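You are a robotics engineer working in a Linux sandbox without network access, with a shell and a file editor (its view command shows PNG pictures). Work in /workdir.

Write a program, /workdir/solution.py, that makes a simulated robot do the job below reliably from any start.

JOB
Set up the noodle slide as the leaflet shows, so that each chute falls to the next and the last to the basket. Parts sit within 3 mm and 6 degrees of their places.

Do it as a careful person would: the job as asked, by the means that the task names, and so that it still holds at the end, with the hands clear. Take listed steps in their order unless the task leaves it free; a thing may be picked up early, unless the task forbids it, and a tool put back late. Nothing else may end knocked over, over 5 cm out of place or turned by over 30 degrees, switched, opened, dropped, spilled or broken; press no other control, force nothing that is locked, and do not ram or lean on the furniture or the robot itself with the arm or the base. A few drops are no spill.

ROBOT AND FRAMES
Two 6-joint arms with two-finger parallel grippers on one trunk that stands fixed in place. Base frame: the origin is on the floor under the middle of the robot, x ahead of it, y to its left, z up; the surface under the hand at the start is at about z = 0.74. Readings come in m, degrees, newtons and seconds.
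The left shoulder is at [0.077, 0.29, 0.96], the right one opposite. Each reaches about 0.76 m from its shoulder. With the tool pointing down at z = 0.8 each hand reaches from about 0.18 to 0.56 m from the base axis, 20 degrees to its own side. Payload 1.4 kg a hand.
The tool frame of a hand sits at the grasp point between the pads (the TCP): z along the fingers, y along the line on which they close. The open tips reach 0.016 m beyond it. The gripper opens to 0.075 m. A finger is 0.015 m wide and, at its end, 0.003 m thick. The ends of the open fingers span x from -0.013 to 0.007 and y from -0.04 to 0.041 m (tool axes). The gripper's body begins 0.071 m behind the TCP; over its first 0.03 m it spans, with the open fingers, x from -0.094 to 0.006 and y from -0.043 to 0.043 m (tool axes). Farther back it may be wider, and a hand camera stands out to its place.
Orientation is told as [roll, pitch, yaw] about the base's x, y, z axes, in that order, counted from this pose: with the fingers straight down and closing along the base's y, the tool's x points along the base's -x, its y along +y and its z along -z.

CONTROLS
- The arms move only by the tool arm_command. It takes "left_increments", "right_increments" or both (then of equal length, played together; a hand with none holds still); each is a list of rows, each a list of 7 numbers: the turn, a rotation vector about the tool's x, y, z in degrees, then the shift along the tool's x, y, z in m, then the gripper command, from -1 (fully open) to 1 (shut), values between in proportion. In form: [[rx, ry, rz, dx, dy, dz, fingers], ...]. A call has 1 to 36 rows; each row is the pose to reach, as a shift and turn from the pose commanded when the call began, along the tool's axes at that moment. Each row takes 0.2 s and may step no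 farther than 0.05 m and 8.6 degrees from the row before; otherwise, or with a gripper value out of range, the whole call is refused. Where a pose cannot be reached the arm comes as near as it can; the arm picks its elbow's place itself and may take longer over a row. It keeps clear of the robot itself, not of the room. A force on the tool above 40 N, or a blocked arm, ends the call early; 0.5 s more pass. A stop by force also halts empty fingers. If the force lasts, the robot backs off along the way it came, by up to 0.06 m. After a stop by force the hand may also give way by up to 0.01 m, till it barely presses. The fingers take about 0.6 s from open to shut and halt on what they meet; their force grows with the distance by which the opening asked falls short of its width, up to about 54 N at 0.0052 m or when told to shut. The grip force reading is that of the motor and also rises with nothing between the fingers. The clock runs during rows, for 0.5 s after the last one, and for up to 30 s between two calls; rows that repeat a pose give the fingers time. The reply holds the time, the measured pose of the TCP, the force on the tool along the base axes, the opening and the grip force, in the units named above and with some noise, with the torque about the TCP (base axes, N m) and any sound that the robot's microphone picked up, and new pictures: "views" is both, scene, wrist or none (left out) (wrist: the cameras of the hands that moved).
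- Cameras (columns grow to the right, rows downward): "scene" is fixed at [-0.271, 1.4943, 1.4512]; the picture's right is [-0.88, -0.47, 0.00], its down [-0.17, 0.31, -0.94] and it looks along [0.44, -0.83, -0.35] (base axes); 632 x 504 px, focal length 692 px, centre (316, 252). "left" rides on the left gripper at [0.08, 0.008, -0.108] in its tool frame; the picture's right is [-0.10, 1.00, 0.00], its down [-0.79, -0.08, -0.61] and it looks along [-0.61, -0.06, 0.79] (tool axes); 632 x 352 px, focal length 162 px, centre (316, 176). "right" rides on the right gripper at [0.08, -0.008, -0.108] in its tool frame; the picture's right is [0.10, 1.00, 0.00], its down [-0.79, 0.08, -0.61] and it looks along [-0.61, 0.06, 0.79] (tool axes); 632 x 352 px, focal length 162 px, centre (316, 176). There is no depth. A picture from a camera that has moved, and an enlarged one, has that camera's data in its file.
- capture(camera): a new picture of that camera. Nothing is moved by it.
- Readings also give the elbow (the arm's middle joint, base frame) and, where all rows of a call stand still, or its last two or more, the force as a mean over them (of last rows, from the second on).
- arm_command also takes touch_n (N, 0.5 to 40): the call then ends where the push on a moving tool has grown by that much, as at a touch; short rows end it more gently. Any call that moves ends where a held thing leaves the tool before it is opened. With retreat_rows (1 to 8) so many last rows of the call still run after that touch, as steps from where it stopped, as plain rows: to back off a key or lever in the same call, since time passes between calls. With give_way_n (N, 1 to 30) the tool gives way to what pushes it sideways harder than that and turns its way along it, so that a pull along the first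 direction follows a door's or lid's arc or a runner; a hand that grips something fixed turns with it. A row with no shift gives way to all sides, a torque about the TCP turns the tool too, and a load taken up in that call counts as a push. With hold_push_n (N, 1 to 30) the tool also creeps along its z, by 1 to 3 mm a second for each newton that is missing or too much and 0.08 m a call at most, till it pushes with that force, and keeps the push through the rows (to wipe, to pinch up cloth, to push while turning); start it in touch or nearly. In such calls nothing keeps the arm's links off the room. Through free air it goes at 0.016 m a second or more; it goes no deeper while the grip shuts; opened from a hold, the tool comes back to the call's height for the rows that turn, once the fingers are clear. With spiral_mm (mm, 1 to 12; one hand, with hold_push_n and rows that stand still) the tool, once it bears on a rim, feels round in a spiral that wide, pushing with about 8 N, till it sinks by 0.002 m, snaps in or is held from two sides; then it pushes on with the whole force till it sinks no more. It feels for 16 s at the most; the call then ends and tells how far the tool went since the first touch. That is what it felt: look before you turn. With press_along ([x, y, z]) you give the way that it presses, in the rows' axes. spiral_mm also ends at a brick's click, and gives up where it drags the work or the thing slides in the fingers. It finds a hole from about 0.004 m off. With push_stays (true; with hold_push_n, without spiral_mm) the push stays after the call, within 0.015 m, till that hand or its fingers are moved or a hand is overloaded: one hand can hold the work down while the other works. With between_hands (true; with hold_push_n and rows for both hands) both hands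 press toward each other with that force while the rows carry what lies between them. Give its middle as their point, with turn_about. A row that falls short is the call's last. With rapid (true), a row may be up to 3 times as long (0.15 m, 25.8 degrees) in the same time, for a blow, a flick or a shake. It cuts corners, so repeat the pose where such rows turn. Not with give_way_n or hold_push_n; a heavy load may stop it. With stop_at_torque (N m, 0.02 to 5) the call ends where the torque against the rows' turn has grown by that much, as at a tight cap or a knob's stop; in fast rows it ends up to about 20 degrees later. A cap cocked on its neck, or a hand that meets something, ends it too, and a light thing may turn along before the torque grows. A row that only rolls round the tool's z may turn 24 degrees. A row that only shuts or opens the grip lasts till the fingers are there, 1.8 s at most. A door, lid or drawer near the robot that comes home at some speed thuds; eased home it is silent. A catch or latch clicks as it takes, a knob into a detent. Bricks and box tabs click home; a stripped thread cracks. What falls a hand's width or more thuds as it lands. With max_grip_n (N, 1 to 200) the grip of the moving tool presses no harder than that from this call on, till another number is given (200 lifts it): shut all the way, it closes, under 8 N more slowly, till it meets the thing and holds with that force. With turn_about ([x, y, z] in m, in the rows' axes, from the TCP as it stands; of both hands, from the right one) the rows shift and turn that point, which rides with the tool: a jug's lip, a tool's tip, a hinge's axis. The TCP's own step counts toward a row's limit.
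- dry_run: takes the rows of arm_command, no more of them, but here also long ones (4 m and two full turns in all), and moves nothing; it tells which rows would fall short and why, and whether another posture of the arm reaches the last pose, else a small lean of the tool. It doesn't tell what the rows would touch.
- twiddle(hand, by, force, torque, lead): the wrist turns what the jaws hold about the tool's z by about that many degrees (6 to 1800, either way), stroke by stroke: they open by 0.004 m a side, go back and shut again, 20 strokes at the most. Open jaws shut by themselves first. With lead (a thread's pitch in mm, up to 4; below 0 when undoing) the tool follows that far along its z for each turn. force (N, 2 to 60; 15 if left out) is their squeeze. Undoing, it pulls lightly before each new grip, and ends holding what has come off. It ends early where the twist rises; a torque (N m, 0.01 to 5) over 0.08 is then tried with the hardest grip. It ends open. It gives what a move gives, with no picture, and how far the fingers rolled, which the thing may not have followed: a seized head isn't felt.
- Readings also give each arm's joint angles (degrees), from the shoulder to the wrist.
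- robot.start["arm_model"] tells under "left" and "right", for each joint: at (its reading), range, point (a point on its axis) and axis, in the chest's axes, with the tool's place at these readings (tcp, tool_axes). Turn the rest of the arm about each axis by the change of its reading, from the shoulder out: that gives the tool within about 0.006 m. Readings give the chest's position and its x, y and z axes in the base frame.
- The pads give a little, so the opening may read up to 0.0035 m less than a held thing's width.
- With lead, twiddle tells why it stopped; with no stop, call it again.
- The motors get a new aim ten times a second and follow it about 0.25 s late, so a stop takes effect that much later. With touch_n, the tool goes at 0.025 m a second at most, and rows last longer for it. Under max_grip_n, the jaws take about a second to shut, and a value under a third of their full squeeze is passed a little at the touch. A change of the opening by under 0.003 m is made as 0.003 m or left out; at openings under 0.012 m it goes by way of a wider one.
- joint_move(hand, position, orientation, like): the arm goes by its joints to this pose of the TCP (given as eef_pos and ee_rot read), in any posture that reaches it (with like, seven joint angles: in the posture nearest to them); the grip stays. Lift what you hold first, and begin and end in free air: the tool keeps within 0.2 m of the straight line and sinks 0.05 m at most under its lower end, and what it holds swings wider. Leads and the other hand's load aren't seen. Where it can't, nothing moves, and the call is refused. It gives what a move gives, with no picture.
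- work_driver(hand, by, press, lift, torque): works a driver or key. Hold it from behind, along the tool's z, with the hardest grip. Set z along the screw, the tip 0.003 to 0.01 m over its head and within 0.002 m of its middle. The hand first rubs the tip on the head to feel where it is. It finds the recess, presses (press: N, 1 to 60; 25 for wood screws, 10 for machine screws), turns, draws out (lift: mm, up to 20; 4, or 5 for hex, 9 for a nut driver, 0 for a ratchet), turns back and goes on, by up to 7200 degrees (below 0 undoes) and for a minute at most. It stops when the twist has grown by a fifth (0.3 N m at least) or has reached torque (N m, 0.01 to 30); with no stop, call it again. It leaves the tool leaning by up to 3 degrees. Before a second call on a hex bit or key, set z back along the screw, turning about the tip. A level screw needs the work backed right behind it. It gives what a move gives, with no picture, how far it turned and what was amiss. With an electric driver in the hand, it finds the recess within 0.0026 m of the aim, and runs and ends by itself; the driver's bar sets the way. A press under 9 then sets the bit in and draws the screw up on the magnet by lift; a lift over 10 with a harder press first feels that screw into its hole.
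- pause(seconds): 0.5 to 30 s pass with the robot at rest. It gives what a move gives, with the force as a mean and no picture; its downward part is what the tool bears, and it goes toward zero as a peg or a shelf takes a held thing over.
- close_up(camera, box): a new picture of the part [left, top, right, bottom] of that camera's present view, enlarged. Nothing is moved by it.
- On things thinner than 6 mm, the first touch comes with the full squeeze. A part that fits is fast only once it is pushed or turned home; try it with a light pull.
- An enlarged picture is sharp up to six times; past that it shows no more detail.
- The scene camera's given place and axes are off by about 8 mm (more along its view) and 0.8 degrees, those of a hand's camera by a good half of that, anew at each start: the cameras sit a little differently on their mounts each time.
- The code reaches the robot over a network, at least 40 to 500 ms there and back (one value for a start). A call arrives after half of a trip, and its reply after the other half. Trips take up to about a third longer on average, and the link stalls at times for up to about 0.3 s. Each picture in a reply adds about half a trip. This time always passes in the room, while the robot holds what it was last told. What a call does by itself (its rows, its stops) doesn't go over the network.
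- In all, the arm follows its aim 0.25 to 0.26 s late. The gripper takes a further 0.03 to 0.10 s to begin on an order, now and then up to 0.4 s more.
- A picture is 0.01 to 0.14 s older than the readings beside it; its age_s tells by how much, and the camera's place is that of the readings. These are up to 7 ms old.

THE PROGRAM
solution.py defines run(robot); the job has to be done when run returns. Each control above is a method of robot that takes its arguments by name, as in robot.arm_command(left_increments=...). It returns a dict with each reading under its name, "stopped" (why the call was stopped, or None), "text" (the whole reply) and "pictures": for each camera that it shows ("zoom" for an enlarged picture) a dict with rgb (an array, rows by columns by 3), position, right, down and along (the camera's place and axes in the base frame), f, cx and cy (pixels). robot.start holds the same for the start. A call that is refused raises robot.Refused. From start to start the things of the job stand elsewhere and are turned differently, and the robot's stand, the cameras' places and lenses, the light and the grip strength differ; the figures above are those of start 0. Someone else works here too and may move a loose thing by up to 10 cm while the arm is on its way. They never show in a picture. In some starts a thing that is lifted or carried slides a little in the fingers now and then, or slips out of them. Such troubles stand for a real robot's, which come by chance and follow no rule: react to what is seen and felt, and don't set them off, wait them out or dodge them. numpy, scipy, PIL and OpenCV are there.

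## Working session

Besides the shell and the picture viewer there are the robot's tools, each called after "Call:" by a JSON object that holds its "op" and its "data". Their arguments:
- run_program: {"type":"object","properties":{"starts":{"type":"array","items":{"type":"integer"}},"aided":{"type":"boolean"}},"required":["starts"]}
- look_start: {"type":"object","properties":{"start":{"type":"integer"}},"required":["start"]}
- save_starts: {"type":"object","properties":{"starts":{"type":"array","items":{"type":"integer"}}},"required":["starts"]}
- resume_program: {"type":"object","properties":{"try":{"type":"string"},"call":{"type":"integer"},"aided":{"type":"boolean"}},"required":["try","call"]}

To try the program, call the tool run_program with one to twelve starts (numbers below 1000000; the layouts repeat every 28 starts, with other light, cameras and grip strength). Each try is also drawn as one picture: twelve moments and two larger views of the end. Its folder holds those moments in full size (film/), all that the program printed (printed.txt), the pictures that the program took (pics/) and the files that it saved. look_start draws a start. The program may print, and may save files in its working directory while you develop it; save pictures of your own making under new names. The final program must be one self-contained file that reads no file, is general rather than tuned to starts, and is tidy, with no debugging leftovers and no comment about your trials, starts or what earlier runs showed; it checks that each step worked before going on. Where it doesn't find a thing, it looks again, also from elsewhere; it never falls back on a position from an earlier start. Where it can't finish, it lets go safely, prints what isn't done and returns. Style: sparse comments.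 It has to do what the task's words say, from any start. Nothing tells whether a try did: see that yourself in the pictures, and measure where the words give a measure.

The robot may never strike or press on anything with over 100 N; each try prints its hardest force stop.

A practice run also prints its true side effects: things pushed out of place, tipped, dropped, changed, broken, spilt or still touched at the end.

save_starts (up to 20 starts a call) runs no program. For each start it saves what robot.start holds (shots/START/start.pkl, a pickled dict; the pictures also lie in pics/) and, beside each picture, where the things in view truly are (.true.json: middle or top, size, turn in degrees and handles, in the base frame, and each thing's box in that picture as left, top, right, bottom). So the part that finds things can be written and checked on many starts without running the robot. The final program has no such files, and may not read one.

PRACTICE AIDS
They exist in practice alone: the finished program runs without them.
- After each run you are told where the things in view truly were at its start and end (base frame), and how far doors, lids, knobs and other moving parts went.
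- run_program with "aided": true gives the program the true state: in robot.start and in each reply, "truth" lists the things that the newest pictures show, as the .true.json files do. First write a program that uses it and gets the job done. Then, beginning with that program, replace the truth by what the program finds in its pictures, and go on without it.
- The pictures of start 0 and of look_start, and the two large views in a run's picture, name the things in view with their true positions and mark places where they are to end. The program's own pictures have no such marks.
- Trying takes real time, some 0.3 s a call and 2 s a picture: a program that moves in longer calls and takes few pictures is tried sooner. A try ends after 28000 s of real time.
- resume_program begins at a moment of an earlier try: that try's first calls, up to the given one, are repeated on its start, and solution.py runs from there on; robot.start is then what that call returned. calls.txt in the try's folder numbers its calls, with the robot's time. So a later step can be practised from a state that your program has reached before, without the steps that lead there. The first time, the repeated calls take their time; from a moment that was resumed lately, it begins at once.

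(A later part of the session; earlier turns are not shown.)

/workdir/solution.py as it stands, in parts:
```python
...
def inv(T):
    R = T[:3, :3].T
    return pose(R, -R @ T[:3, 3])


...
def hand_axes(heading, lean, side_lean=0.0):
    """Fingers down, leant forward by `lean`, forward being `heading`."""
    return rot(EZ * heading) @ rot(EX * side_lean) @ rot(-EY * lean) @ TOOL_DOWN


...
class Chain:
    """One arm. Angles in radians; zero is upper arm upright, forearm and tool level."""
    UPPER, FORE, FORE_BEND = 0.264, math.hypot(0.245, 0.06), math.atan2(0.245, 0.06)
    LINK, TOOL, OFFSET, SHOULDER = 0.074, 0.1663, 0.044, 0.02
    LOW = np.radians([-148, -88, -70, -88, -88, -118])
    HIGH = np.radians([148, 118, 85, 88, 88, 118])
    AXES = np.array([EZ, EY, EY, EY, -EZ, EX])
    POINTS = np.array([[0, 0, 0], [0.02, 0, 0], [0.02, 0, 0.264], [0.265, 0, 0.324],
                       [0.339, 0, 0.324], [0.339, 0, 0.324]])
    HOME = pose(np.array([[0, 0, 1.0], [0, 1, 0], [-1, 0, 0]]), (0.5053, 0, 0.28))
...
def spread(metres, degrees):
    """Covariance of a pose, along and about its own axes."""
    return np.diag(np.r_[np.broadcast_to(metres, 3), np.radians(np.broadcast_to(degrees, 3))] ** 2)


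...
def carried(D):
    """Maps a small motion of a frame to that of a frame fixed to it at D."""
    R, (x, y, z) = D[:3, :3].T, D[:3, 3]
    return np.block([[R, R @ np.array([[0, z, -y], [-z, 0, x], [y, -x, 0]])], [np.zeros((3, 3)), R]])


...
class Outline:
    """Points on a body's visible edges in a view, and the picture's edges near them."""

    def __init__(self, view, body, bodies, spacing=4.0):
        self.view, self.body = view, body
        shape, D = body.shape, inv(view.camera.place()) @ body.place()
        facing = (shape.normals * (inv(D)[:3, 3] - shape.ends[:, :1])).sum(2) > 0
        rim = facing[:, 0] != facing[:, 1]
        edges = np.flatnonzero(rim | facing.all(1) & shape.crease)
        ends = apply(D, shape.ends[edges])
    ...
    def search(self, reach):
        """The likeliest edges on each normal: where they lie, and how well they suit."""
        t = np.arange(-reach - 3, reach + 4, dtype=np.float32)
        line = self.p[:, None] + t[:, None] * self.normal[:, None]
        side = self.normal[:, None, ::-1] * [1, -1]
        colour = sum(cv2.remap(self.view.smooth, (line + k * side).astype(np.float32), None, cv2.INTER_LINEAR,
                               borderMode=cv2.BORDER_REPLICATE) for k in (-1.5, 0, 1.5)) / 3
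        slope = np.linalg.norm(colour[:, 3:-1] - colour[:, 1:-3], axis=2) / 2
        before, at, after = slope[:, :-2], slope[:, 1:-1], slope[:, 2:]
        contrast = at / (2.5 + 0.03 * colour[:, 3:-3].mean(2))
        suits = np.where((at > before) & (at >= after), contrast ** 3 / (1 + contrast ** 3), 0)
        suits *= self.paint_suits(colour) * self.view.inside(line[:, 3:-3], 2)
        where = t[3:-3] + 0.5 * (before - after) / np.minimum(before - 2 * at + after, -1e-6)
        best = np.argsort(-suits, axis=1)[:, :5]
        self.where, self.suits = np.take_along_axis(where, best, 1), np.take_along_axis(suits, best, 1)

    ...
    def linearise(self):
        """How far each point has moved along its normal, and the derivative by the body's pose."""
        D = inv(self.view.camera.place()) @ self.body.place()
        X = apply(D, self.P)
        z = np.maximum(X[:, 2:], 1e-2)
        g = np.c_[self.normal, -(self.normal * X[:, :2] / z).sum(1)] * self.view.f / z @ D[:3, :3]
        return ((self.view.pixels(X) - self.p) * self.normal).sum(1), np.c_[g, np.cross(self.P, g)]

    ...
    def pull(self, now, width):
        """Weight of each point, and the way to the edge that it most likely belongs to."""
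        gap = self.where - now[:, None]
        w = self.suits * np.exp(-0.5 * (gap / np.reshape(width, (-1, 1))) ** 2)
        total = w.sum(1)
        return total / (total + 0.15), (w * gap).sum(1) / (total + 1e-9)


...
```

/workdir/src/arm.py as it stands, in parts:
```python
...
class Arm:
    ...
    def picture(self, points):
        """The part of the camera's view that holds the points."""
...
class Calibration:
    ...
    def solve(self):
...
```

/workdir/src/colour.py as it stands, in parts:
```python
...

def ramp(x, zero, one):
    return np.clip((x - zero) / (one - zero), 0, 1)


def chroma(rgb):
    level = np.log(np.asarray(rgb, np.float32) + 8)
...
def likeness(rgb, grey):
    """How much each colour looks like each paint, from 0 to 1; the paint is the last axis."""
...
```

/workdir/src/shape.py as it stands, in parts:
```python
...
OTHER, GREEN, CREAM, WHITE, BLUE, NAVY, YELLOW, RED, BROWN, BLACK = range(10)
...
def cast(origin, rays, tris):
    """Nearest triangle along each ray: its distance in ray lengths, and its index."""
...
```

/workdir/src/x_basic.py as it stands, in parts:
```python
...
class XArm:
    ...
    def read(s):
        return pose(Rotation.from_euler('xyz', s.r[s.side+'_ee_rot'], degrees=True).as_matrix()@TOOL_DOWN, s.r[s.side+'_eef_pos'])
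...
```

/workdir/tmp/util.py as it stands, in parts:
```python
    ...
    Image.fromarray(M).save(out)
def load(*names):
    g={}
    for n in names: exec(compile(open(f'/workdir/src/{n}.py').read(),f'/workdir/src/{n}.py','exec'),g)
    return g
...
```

```bash
cd /workdir && mkdir -p old && cp -r src old/src1
rm src/x*.py && sed -i "s#/workdir/src/{n}.py#{SRC[0]}/{n}.py#g; s#^def load(#SRC=['/workdir/src']\ndef load(#" tmp/util.py && sed -i "s#^G=load#SRC[0]='/workdir/old/src1'; G=load#" tmp/geo1.py
cat > src/kin.py <<'E'
"""Sets up the noodle slide: finds the parts by their shapes, then fits them one by one."""
import math

import cv2
import numpy as np
from numpy.linalg import inv
from scipy import ndimage, spatial
from scipy.spatial.transform import Rotation

# ---------------------------------------------------------------- geometry

rad, deg = np.radians, np.degrees
EX, EY, EZ = np.eye(3)
TOOL_DOWN = np.diag([-1.0, 1.0, -1.0])
CORNERS = np.array([(x, y, z) for x in (-1, 1) for y in (-1, 1) for z in (-1, 1)])


def rot(v):
    v = np.asarray(v, float)
    return Rotation.from_rotvec(v.reshape(-1, 3)).as_matrix().reshape(v.shape[:-1] + (3, 3))


def about(axis, angle):
    return rot(np.multiply.outer(angle, axis))


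def rotvec(T):
    return Rotation.from_matrix(T[..., :3, :3]).as_rotvec()


def pose(R=np.eye(3), p=(0, 0, 0)):
    T = np.zeros(np.broadcast_shapes(np.shape(R)[:-2], np.shape(p)[:-1]) + (4, 4))
    T[..., :3, :3], T[..., :3, 3], T[..., 3, 3] = R, p, 1
    return T


def shift(x=0.0, y=0.0, z=0.0):
    return pose(p=(x, y, z))


def upright(p, yaw=0.0):
    return pose(about(EZ, yaw), p)


def apply(T, P):
    return np.asarray(P, float) @ T[..., :3, :3].swapaxes(-1, -2) + (T[..., None, :3, 3] if T.ndim > 2 else T[:3, 3])


def norm(v):
    return np.linalg.norm(v, axis=-1)


def unit(v):
    return np.asarray(v, float) / np.maximum(norm(v)[..., None], 1e-12)


def ramp(x, zero, one):
    return np.clip((x - zero) / (one - zero), 0, 1)


def wrap(a, period=2 * math.pi):
    return (a + period / 2) % period - period / 2


def yaw_of(T):
    return np.arctan2(T[..., 1, 0] - T[..., 0, 1], T[..., 0, 0] + T[..., 1, 1])


def tilt_of(T):
    return np.arccos(np.clip(T[..., 2, 2], -1, 1))


def moved(T, d):
    return pose(T[..., :3, :3], T[..., :3, 3] + d)


def nudge(T, d):
    return T @ pose(rot(d[..., 3:]), d[..., :3])


def offset(A, B):
    D = inv(A) @ B
    return np.concatenate([D[..., :3, 3], rotvec(D)], -1)


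def blend(A, B, s):
    return nudge(A, np.multiply.outer(s, offset(A, B)))


def hand_axes(heading, lean, side_lean=0.0):
    """Fingers down, leant forward by `lean`, forward being `heading`."""
    return about(EZ, heading) @ about(EX, side_lean) @ about(-EY, lean) @ TOOL_DOWN


def grid(*axes):
    return np.stack(np.meshgrid(*axes, indexing='ij'), -1).reshape(-1, len(axes))


# -------------------------------------------------------------- kinematics

class Chain:
    """One arm. Angles in radians; zero is upper arm upright, forearm and tool level."""
    UPPER, FORE, FORE_BEND = 0.264, math.hypot(0.245, 0.06), math.atan2(0.245, 0.06)
    LINK, TOOL, OFFSET, SHOULDER = 0.074, 0.1663, 0.044, 0.02
    LOW = rad([-148, -88, -70, -88, -88, -118])
    HIGH = rad([148, 118, 85, 88, 88, 118])
    AXES = np.array([EZ, EY, EY, EY, -EZ, EX])
    POINTS = np.array([[0, 0, 0], [0.02, 0, 0], [0.02, 0, 0.264], [0.265, 0, 0.324],
                       [0.339, 0, 0.324], [0.339, 0, 0.324]])
    HOME = pose(np.array([[0, 0, 1.0], [0, 1, 0], [-1, 0, 0]]), (0.5053, 0, 0.28))

    def __init__(self, sign):
        self.root = np.array([0.06, 0.3 * sign, 0.96])

    def links(self, q):
        T, out = pose(p=self.root), []
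        for axis, point, angle in zip(self.AXES, self.POINTS, np.moveaxis(q, -1, 0)):
            R = about(axis, angle)
            T = T @ pose(R, point - R @ point)
            out.append(T)
        return out

    def fk(self, q):
        return self.links(q)[-1] @ self.HOME

    def jacobian(self, q):
        """The tool's motion, in its own axes, for each joint's."""
        links = self.links(q)
        local = inv(links[-1] @ self.HOME) @ links
        axes = np.einsum('nij,nj->ni', local[:, :3, :3], self.AXES)
        points = apply(local, self.POINTS[:, None])[:, 0]
        return np.c_[np.cross(points, axes), axes].T

    def ik(self, T):
        """Joint angles for tool poses; not numbers beyond the arm's length."""
        x, y, z, p = np.moveaxis(T[..., :3, :], -1, 0)
        wx, wy, wz = np.moveaxis(p - self.TOOL * z - self.OFFSET * x - self.root, -1, 0)
        q1 = np.arctan2(wy, wx)
        c, s = np.cos(q1), np.sin(q1)
        q5 = np.arcsin(np.clip(s * z[..., 0] - c * z[..., 1], -1, 1))
        pitch = np.arctan2(-z[..., 2], c * z[..., 0] + s * z[..., 1])
        r, h = np.hypot(wx, wy) - self.SHOULDER - self.LINK * np.cos(pitch), wz + self.LINK * np.sin(pitch)
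        k = (r * r + h * h - self.UPPER ** 2 - self.FORE ** 2) / (2 * self.UPPER * self.FORE)
        bend = np.arccos(np.where(np.abs(k) < 1, k, np.nan))
        q2 = np.arctan2(r, h) - np.arctan2(self.FORE * np.sin(bend), self.UPPER + self.FORE * k)
        q3 = bend - self.FORE_BEND
        up = np.stack([c * np.sin(pitch), s * np.sin(pitch), np.cos(pitch)], -1)
        q6 = np.arctan2((y * up).sum(-1), -(x * up).sum(-1))
        return np.stack([q1, q2, q3, wrap(pitch - q2 - q3), q5, q6], -1)

    def margin(self, q):
        return np.nan_to_num(np.minimum(q - self.LOW, self.HIGH - q).min(-1), nan=-1.0)
E
python3 - <<'E'
import re
s=open('/workdir/src/colour.py').read()
s=s.replace('''def ramp(x, zero, one):
    return np.clip((x - zero) / (one - zero), 0, 1)


''','')
open('/workdir/src/colour.py','w').write(s)
E
cat > src/fit.py <<'E'


# ------------------------------------------------- fitting shapes to pictures

def spread(metres, degrees):
    """Covariance of a pose, along and about its own axes."""
    return np.diag(np.r_[np.broadcast_to(metres, 3), rad(np.broadcast_to(degrees, 3))] ** 2)


def carried(D):
    """Maps a small motion of a frame to that of a frame fixed to it at D."""
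    R, (x, y, z), out = D[:3, :3].T, D[:3, 3], np.zeros((6, 6))
    out[:3, :3], out[:3, 3:], out[3:, 3:] = R, R @ np.array([[0, z, -y], [-z, 0, x], [y, -x, 0]]), R
    return out


def felt_at(D, doubt):
    return carried(D) @ doubt @ carried(D).T


def level_doubt(T, metres, degrees):
    """A doubt given along and about the room's axes, in those of the pose T."""
    return felt_at(pose(T[:3, :3]), spread(metres, degrees))


class Body:
    """A pose, maybe riding on another body."""

    def __init__(self, T, shape=None, parent=None):
        self.T, self.shape, self.parent = T, shape, parent
        self.match, self.seen = 0.0, 0

    def place(self):
        return self.T if self.parent is None else self.parent.place() @ self.T

    def chain(self):
        return [self] + (self.parent.chain() if self.parent else [])

    def step(self, d):
        self.T = nudge(self.T, d)

    def lever(self, place):
        return carried(inv(self.place()) @ place)

    def corners(self, margin=0.0):
        return apply(self.place(), self.shape.middle + CORNERS * (self.shape.high - self.shape.middle + margin))


class View:
    """A picture taken by a camera, which is a body; `screen` holds what of the robot may be in the way."""

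    def __init__(self, picture, camera, grey, screen=()):
        self.rgb, self.camera, self.grey, self.screen = picture['rgb'], camera, grey, list(screen)
        self.f, self.centre = picture['f'], np.array([picture['cx'], picture['cy']]) - 0.5
        self.size = np.array(self.rgb.shape[1::-1])
        self.smooth = cv2.GaussianBlur(self.rgb.astype(np.float32), (0, 0), 0.7)

    def pixels(self, X):
        return self.centre + self.f * X[..., :2] / np.maximum(X[..., 2:], 1e-3)

    def project(self, P):
        return self.pixels(apply(inv(self.camera.place()), P))

    def rays(self, pixels):
        d = (np.asarray(pixels, float) - self.centre) / self.f
        return np.concatenate([d, np.ones(d.shape[:-1] + (1,))], -1)

    def on_level(self, pixels, z):
        T = self.camera.place()
        d = self.rays(pixels) @ T[:3, :3].T
        return T[:3, 3] + d * ((z - T[2, 3]) / np.minimum(d[..., 2:], -1e-6))

    def inside(self, pixels, border=0):
        return ((pixels >= border) & (pixels <= self.size - 1 - border)).all(-1)

    def box_round(self, points):
        """The smallest sharp part of the view that holds the points."""
        p = np.clip(self.project(points), 0, self.size)
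        half = self.size / 2 * np.clip((np.ptp(p, axis=0) / self.size).max(), 1 / 6, 1)
        middle = np.clip((p.min(0) + p.max(0)) / 2, half, self.size - half)
        return [int(round(v)) for v in (*(middle - half), *(middle + half))]

    def trace(self, rays, bodies):
        """Depth and paint of what each ray meets first."""
        depth, paint = np.full(len(rays), np.inf), np.zeros(len(rays), int)
        camera = self.camera.place()
        for body in list(bodies) + self.screen:
            D = inv(body.place()) @ camera
            local = rays @ D[:3, :3].T
            step = 1 / np.where(np.abs(local) < 1e-9, 1e-9, local)
            a, b = (body.shape.low - D[:3, 3]) * step, (body.shape.high - D[:3, 3]) * step
            near = np.flatnonzero(np.maximum(np.minimum(a, b).max(1), 0) <= np.maximum(a, b).min(1))
            for i in np.array_split(near, len(near) // 4000 + 1) if len(near) else ():
                d, tri = cast(D[:3, 3], local[i], body.shape.tris)
                wins = d < depth[i]
                depth[i[wins]], paint[i[wins]] = d[wins], body.shape.paint[tri[wins]]
        return depth, paint


class Outline:
    """Points on a body's visible edges in a view, and the picture's edges near them."""

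    def __init__(self, view, body, bodies, spacing=4.0):
        self.view, self.body = view, body
        shape, D = body.shape, inv(view.camera.place()) @ body.place()
        facing = (shape.normals * (inv(D)[:3, 3] - shape.ends[:, :1])).sum(2) > 0
        rim = facing[:, 0] != facing[:, 1]
        edges = np.flatnonzero(rim | facing.all(1) & shape.crease)
        ends = apply(D, shape.ends[edges])
        length = norm(ends[:, 1] - ends[:, 0]) * view.f / np.maximum(ends[..., 2].min(1), 0.08)
        count = np.ceil(length / spacing).astype(int)
        e = np.repeat(edges, count)
        s = (np.arange(len(e)) - np.repeat(np.cumsum(count) - count, count) + 0.5) / np.repeat(count, count)
        along = shape.ends[e, 1] - shape.ends[e, 0]
        P = shape.ends[e, 0] + s[:, None] * along
        X = apply(D, P)
        p = view.pixels(X)
        tangent = view.pixels(apply(D, P + 1e-4 * unit(along))) - p
        normal = unit(tangent)[:, ::-1] * [1, -1]
        face = np.where(facing[e, 0], 0, 1)
        into = view.pixels(apply(D, P + 1e-4 * shape.inward[e, face])) - p
        normal *= np.where((normal * into).sum(1) > 0, -1, 1)[:, None]
        cell = np.c_[np.floor(p / (0.7 * spacing)), np.round(1.3 * normal)]
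        keep = np.flatnonzero((X[:, 2] > 0.03) & view.inside(p, 3))
        if len(keep):
            keep = keep[view.trace(view.rays(p[keep]), bodies)[0] > X[keep, 2] - 0.0008]
            keep = keep[np.unique(cell[keep], axis=0, return_index=True)[1]]
        faint = ~rim[e] & (shape.sides[e, 0] == shape.sides[e, 1])
        if len(keep):
            i, j = keep[spatial.cKDTree(p[keep]).query_pairs(4.5, output_type='ndarray')].T
            gap = np.abs(((p[i] - p[j]) * normal[i]).sum(1))
            crowded = (np.abs((normal[i] * normal[j]).sum(1)) > 0.9) & (gap > 0.6) & (gap < 3.2)
            keep = keep[~(faint[keep] & np.isin(keep, np.r_[i[crowded], j[crowded]]))]
        self.P, self.p, self.normal, self.rim = P[keep], p[keep], normal[keep], rim[e[keep]]
        beside = np.concatenate([self.p - 2 * self.normal, self.p + 2 * self.normal])
        self.inner, self.outer = view.trace(view.rays(beside), bodies if len(keep) else [])[1].reshape(2, -1)

    def __len__(self):
        return len(self.P)

    def search(self, reach):
        """The likeliest edges on each normal: where they lie, and how well they suit."""
        t = np.arange(-reach - 3, reach + 4, dtype=np.float32)
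        line = self.p[:, None] + t[:, None] * self.normal[:, None]
        side = self.normal[:, None, ::-1] * [1, -1]
        colour = sum(cv2.remap(self.view.smooth, (line + k * side).astype(np.float32), None, cv2.INTER_LINEAR,
                               borderMode=cv2.BORDER_REPLICATE) for k in (-1.5, 0, 1.5)) / 3
        slope = norm(colour[:, 3:-1] - colour[:, 1:-3]) / 2
        before, at, after = slope[:, :-2], slope[:, 1:-1], slope[:, 2:]
        contrast = at / (2.5 + 0.03 * colour[:, 3:-3].mean(2))
        suits = np.where((at > before) & (at >= after), contrast ** 3 / (1 + contrast ** 3), 0)
        suits *= self.paint_suits(colour) * self.view.inside(line[:, 3:-3], 2)
        where = t[3:-3] + 0.5 * (before - after) / np.minimum(before - 2 * at + after, -1e-6)
        best = np.argsort(-suits, axis=1)[:, :5]
        self.where, self.suits = np.take_along_axis(where, best, 1), np.take_along_axis(suits, best, 1)

    def paint_suits(self, colour):
        like, rows = likeness(colour, self.view.grey), np.arange(len(colour))
        inner, outer = self.inner[:, None], self.outer[:, None]
        shade = 0.6 * ramp(colour.max(2), 75, 45)
        within = np.maximum(np.where(inner == OTHER, 0.5, like[rows, 1:-5, self.inner]), shade[:, 1:-5])
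        foreign = 1 - like[rows, 5:-1, self.inner] * np.where(np.isin(inner, (WHITE, CREAM, BLACK)), 0.5, 1)
        beyond = np.where(outer == OTHER, foreign, like[rows, 5:-1, self.outer])
        return (0.05 + 0.95 * within) * (0.25 + 0.75 * np.maximum(beyond, shade[:, 5:-1]))

    def linearise(self):
        """How far each point has moved along its normal, and the derivative by the body's pose."""
        D = inv(self.view.camera.place()) @ self.body.place()
        X = apply(D, self.P)
        z = np.maximum(X[:, 2:], 1e-2)
        g = np.c_[self.normal, -(self.normal * X[:, :2] / z).sum(1)] * self.view.f / z @ D[:3, :3]
        return ((self.view.pixels(X) - self.p) * self.normal).sum(1), np.c_[g, np.cross(self.P, g)]

    def pull(self, now, width):
        """Weight of each point, and the way to the edge that it most likely belongs to."""
        gap = self.where - now[..., None]
        w = self.suits * np.exp(-0.5 * (gap / np.reshape(width, (-1, 1))) ** 2)
        total = w.sum(-1)
        return total / (total + 0.15), (w * gap).sum(-1) / (total + 1e-9)

    def trust(self, width):
        """Neighbouring points err together, so each counts for less than one."""
        return 1 / ((0.5 + 0.3 * width) ** 2 * max(4.0, len(self) / 40))


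def outlines_of(views, bodies, sought, reach):
    outlines = [o for o in (Outline(v, b, bodies) for v in views for b in sought) if len(o)]
    for outline in outlines:
        outline.search(reach)
    return outlines


def grade(sought, outlines):
    for body in sought:
        hits = [o.pull(o.linearise()[0], 1.0)[0][o.rim] > 0.5 for o in outlines if o.body is body]
        body.seen = sum(len(h) for h in hits)
        body.match = float(sum(h.sum() for h in hits) / max(body.seen, 1))


def motion(body, place, free):
    """How a frame at `place` that is fixed to the body moves with each of the free bodies."""
    out = np.zeros((6, 6 * len(free)))
    for link in body.chain() if body else ():
        if link in free:
            k = 6 * free.index(link)
            out[:, k:k + 6] = link.lever(place)
    return out


def fit(views, bodies, sought, free, doubt, reaches, rounds=5):
    """Moves the free bodies till the sought ones suit the views. Gives the step and the new doubt."""
    stiffness, taken = inv(doubt), np.zeros(len(doubt))
    for stage, reach in enumerate(reaches):
        outlines = outlines_of(views, bodies, sought, reach)
        levers = [motion(o.body, o.body.place(), free) - motion(o.view.camera, o.body.place(), free) for o in outlines]
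        limits = [1.5 + 2 * np.sqrt(np.abs((J @ (M @ inv(stiffness) @ M.T) * J).sum(1)))
                  for M, (_, J) in zip(levers, map(Outline.linearise, outlines))]
        last = reaches[stage + 1] / 3 if stage + 1 < len(reaches) else 0.8
        for widest in np.geomspace(reach / 2, last, rounds):
            H, b = stiffness.copy(), -stiffness @ taken
            for outline, M, limit in zip(outlines, levers, limits):
                now, J = outline.linearise()
                width = np.minimum(limit, widest)
                weight, gap = outline.pull(now, width)
                weight *= outline.trust(width)
                H += M.T @ (J.T @ (J * weight[:, None])) @ M
                b += M.T @ (J.T @ (weight * gap))
            doubt = inv(H)
            step = doubt @ b
            taken += step
            for body, d in zip(free, step.reshape(-1, 6)):
                body.step(d)
    grade(sought, outlines)
    return taken, (doubt + doubt.T) / 2


def cast_about(views, bodies, body, doubt, reach, starts=40):
    """Moves one body to the best of the poses that are reached from many starts within its doubt."""
    outlines = outlines_of(views, bodies, [body], reach)
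    slopes, stiffness = [o.linearise()[1] for o in outlines], inv(doubt)
    x = np.random.default_rng(0).multivariate_normal(np.zeros(6), doubt, starts)
    x[0] = 0
    for width in np.geomspace(reach / 5, 1.5, 10):
        H, b = np.tile(stiffness, (starts, 1, 1)), -x @ stiffness
        worth = (x * b).sum(1) / 2
        for outline, J in zip(outlines, slopes):
            weight, gap = outline.pull(x @ J.T, width)
            worth += weight.sum(1) / 2
            weight *= outline.trust(width)
            H += (J.T * weight[:, None]) @ J
            b += (weight * gap) @ J
        x = x + np.linalg.solve(H, b[..., None])[..., 0]
    body.step(x[worth.argmax()])


class Belief:
    """The joint doubt of all uncertain bodies: a Kalman filter on their poses."""

    def __init__(self):
        self.bodies, self.doubt = [], np.zeros((0, 0))

    def rows(self, bodies):
        return np.array([6 * self.bodies.index(b) + k for b in bodies for k in range(6)], int)

    def add(self, body, doubt):
        self.drop(body)
        self.bodies = self.bodies + [body]
        self.doubt = np.pad(self.doubt, (0, 6))
        self.loosen(body, doubt)
        return body

    def drop(self, *bodies):
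        others = [b for b in self.bodies if b not in bodies]
        self.bodies, self.doubt = others, self.doubt[np.ix_(*[self.rows(others)] * 2)]

    def loosen(self, body, doubt, keep=1.0):
        rows = self.rows([body])
        self.doubt[rows] *= keep
        self.doubt[:, rows] *= keep
        self.doubt[np.ix_(rows, rows)] += doubt

    def lever(self, body, frame):
        return motion(body, body.place(), self.bodies) - motion(frame, body.place(), self.bodies)

    def doubt_of(self, body, frame=None):
        M = self.lever(body, frame)
        return M @ self.doubt @ M.T

    def hang(self, body, parent):
        """Gives a body another parent, leaving it where it is."""
        F = np.eye(len(self.doubt))
        F[self.rows([body])] = self.lever(body, parent)
        self.doubt = F @ self.doubt @ F.T
        body.T, body.parent = inv(parent.place()) @ body.place() if parent else body.place(), parent
        self.loosen(body, spread(2e-5, 0.002))

    def freeze(self, body):
        """A copy that stays behind, yet still profits from what is learnt later."""
        copy = self.add(Body(np.eye(4), parent=body), np.zeros((6, 6)))
        self.hang(copy, None)
        return copy

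    def save(self):
        return self.bodies, self.doubt.copy(), [dict(vars(b)) for b in self.bodies]

    def restore(self, saved):
        self.bodies, self.doubt = saved[0], saved[1].copy()
        for body, state in zip(self.bodies, saved[2]):
            vars(body).update(state)

    def fit(self, views, bodies, sought, reaches):
        links = [link for body in [v.camera for v in views] + list(sought) for link in body.chain()]
        free = [b for b in self.bodies if b in links]
        rows = self.rows(free)
        before = self.doubt[np.ix_(rows, rows)]
        taken, after = fit(views, bodies, sought, free, before, reaches)
        gain = np.linalg.solve(before, self.doubt[rows]).T
        for body, d in zip(self.bodies, (gain @ taken).reshape(-1, 6)):
            if body not in free:
                body.step(d)
        self.doubt = self.doubt - gain @ (before - after) @ gain.T
        self.doubt = (self.doubt + self.doubt.T) / 2
E
```

```text
(no output)
```

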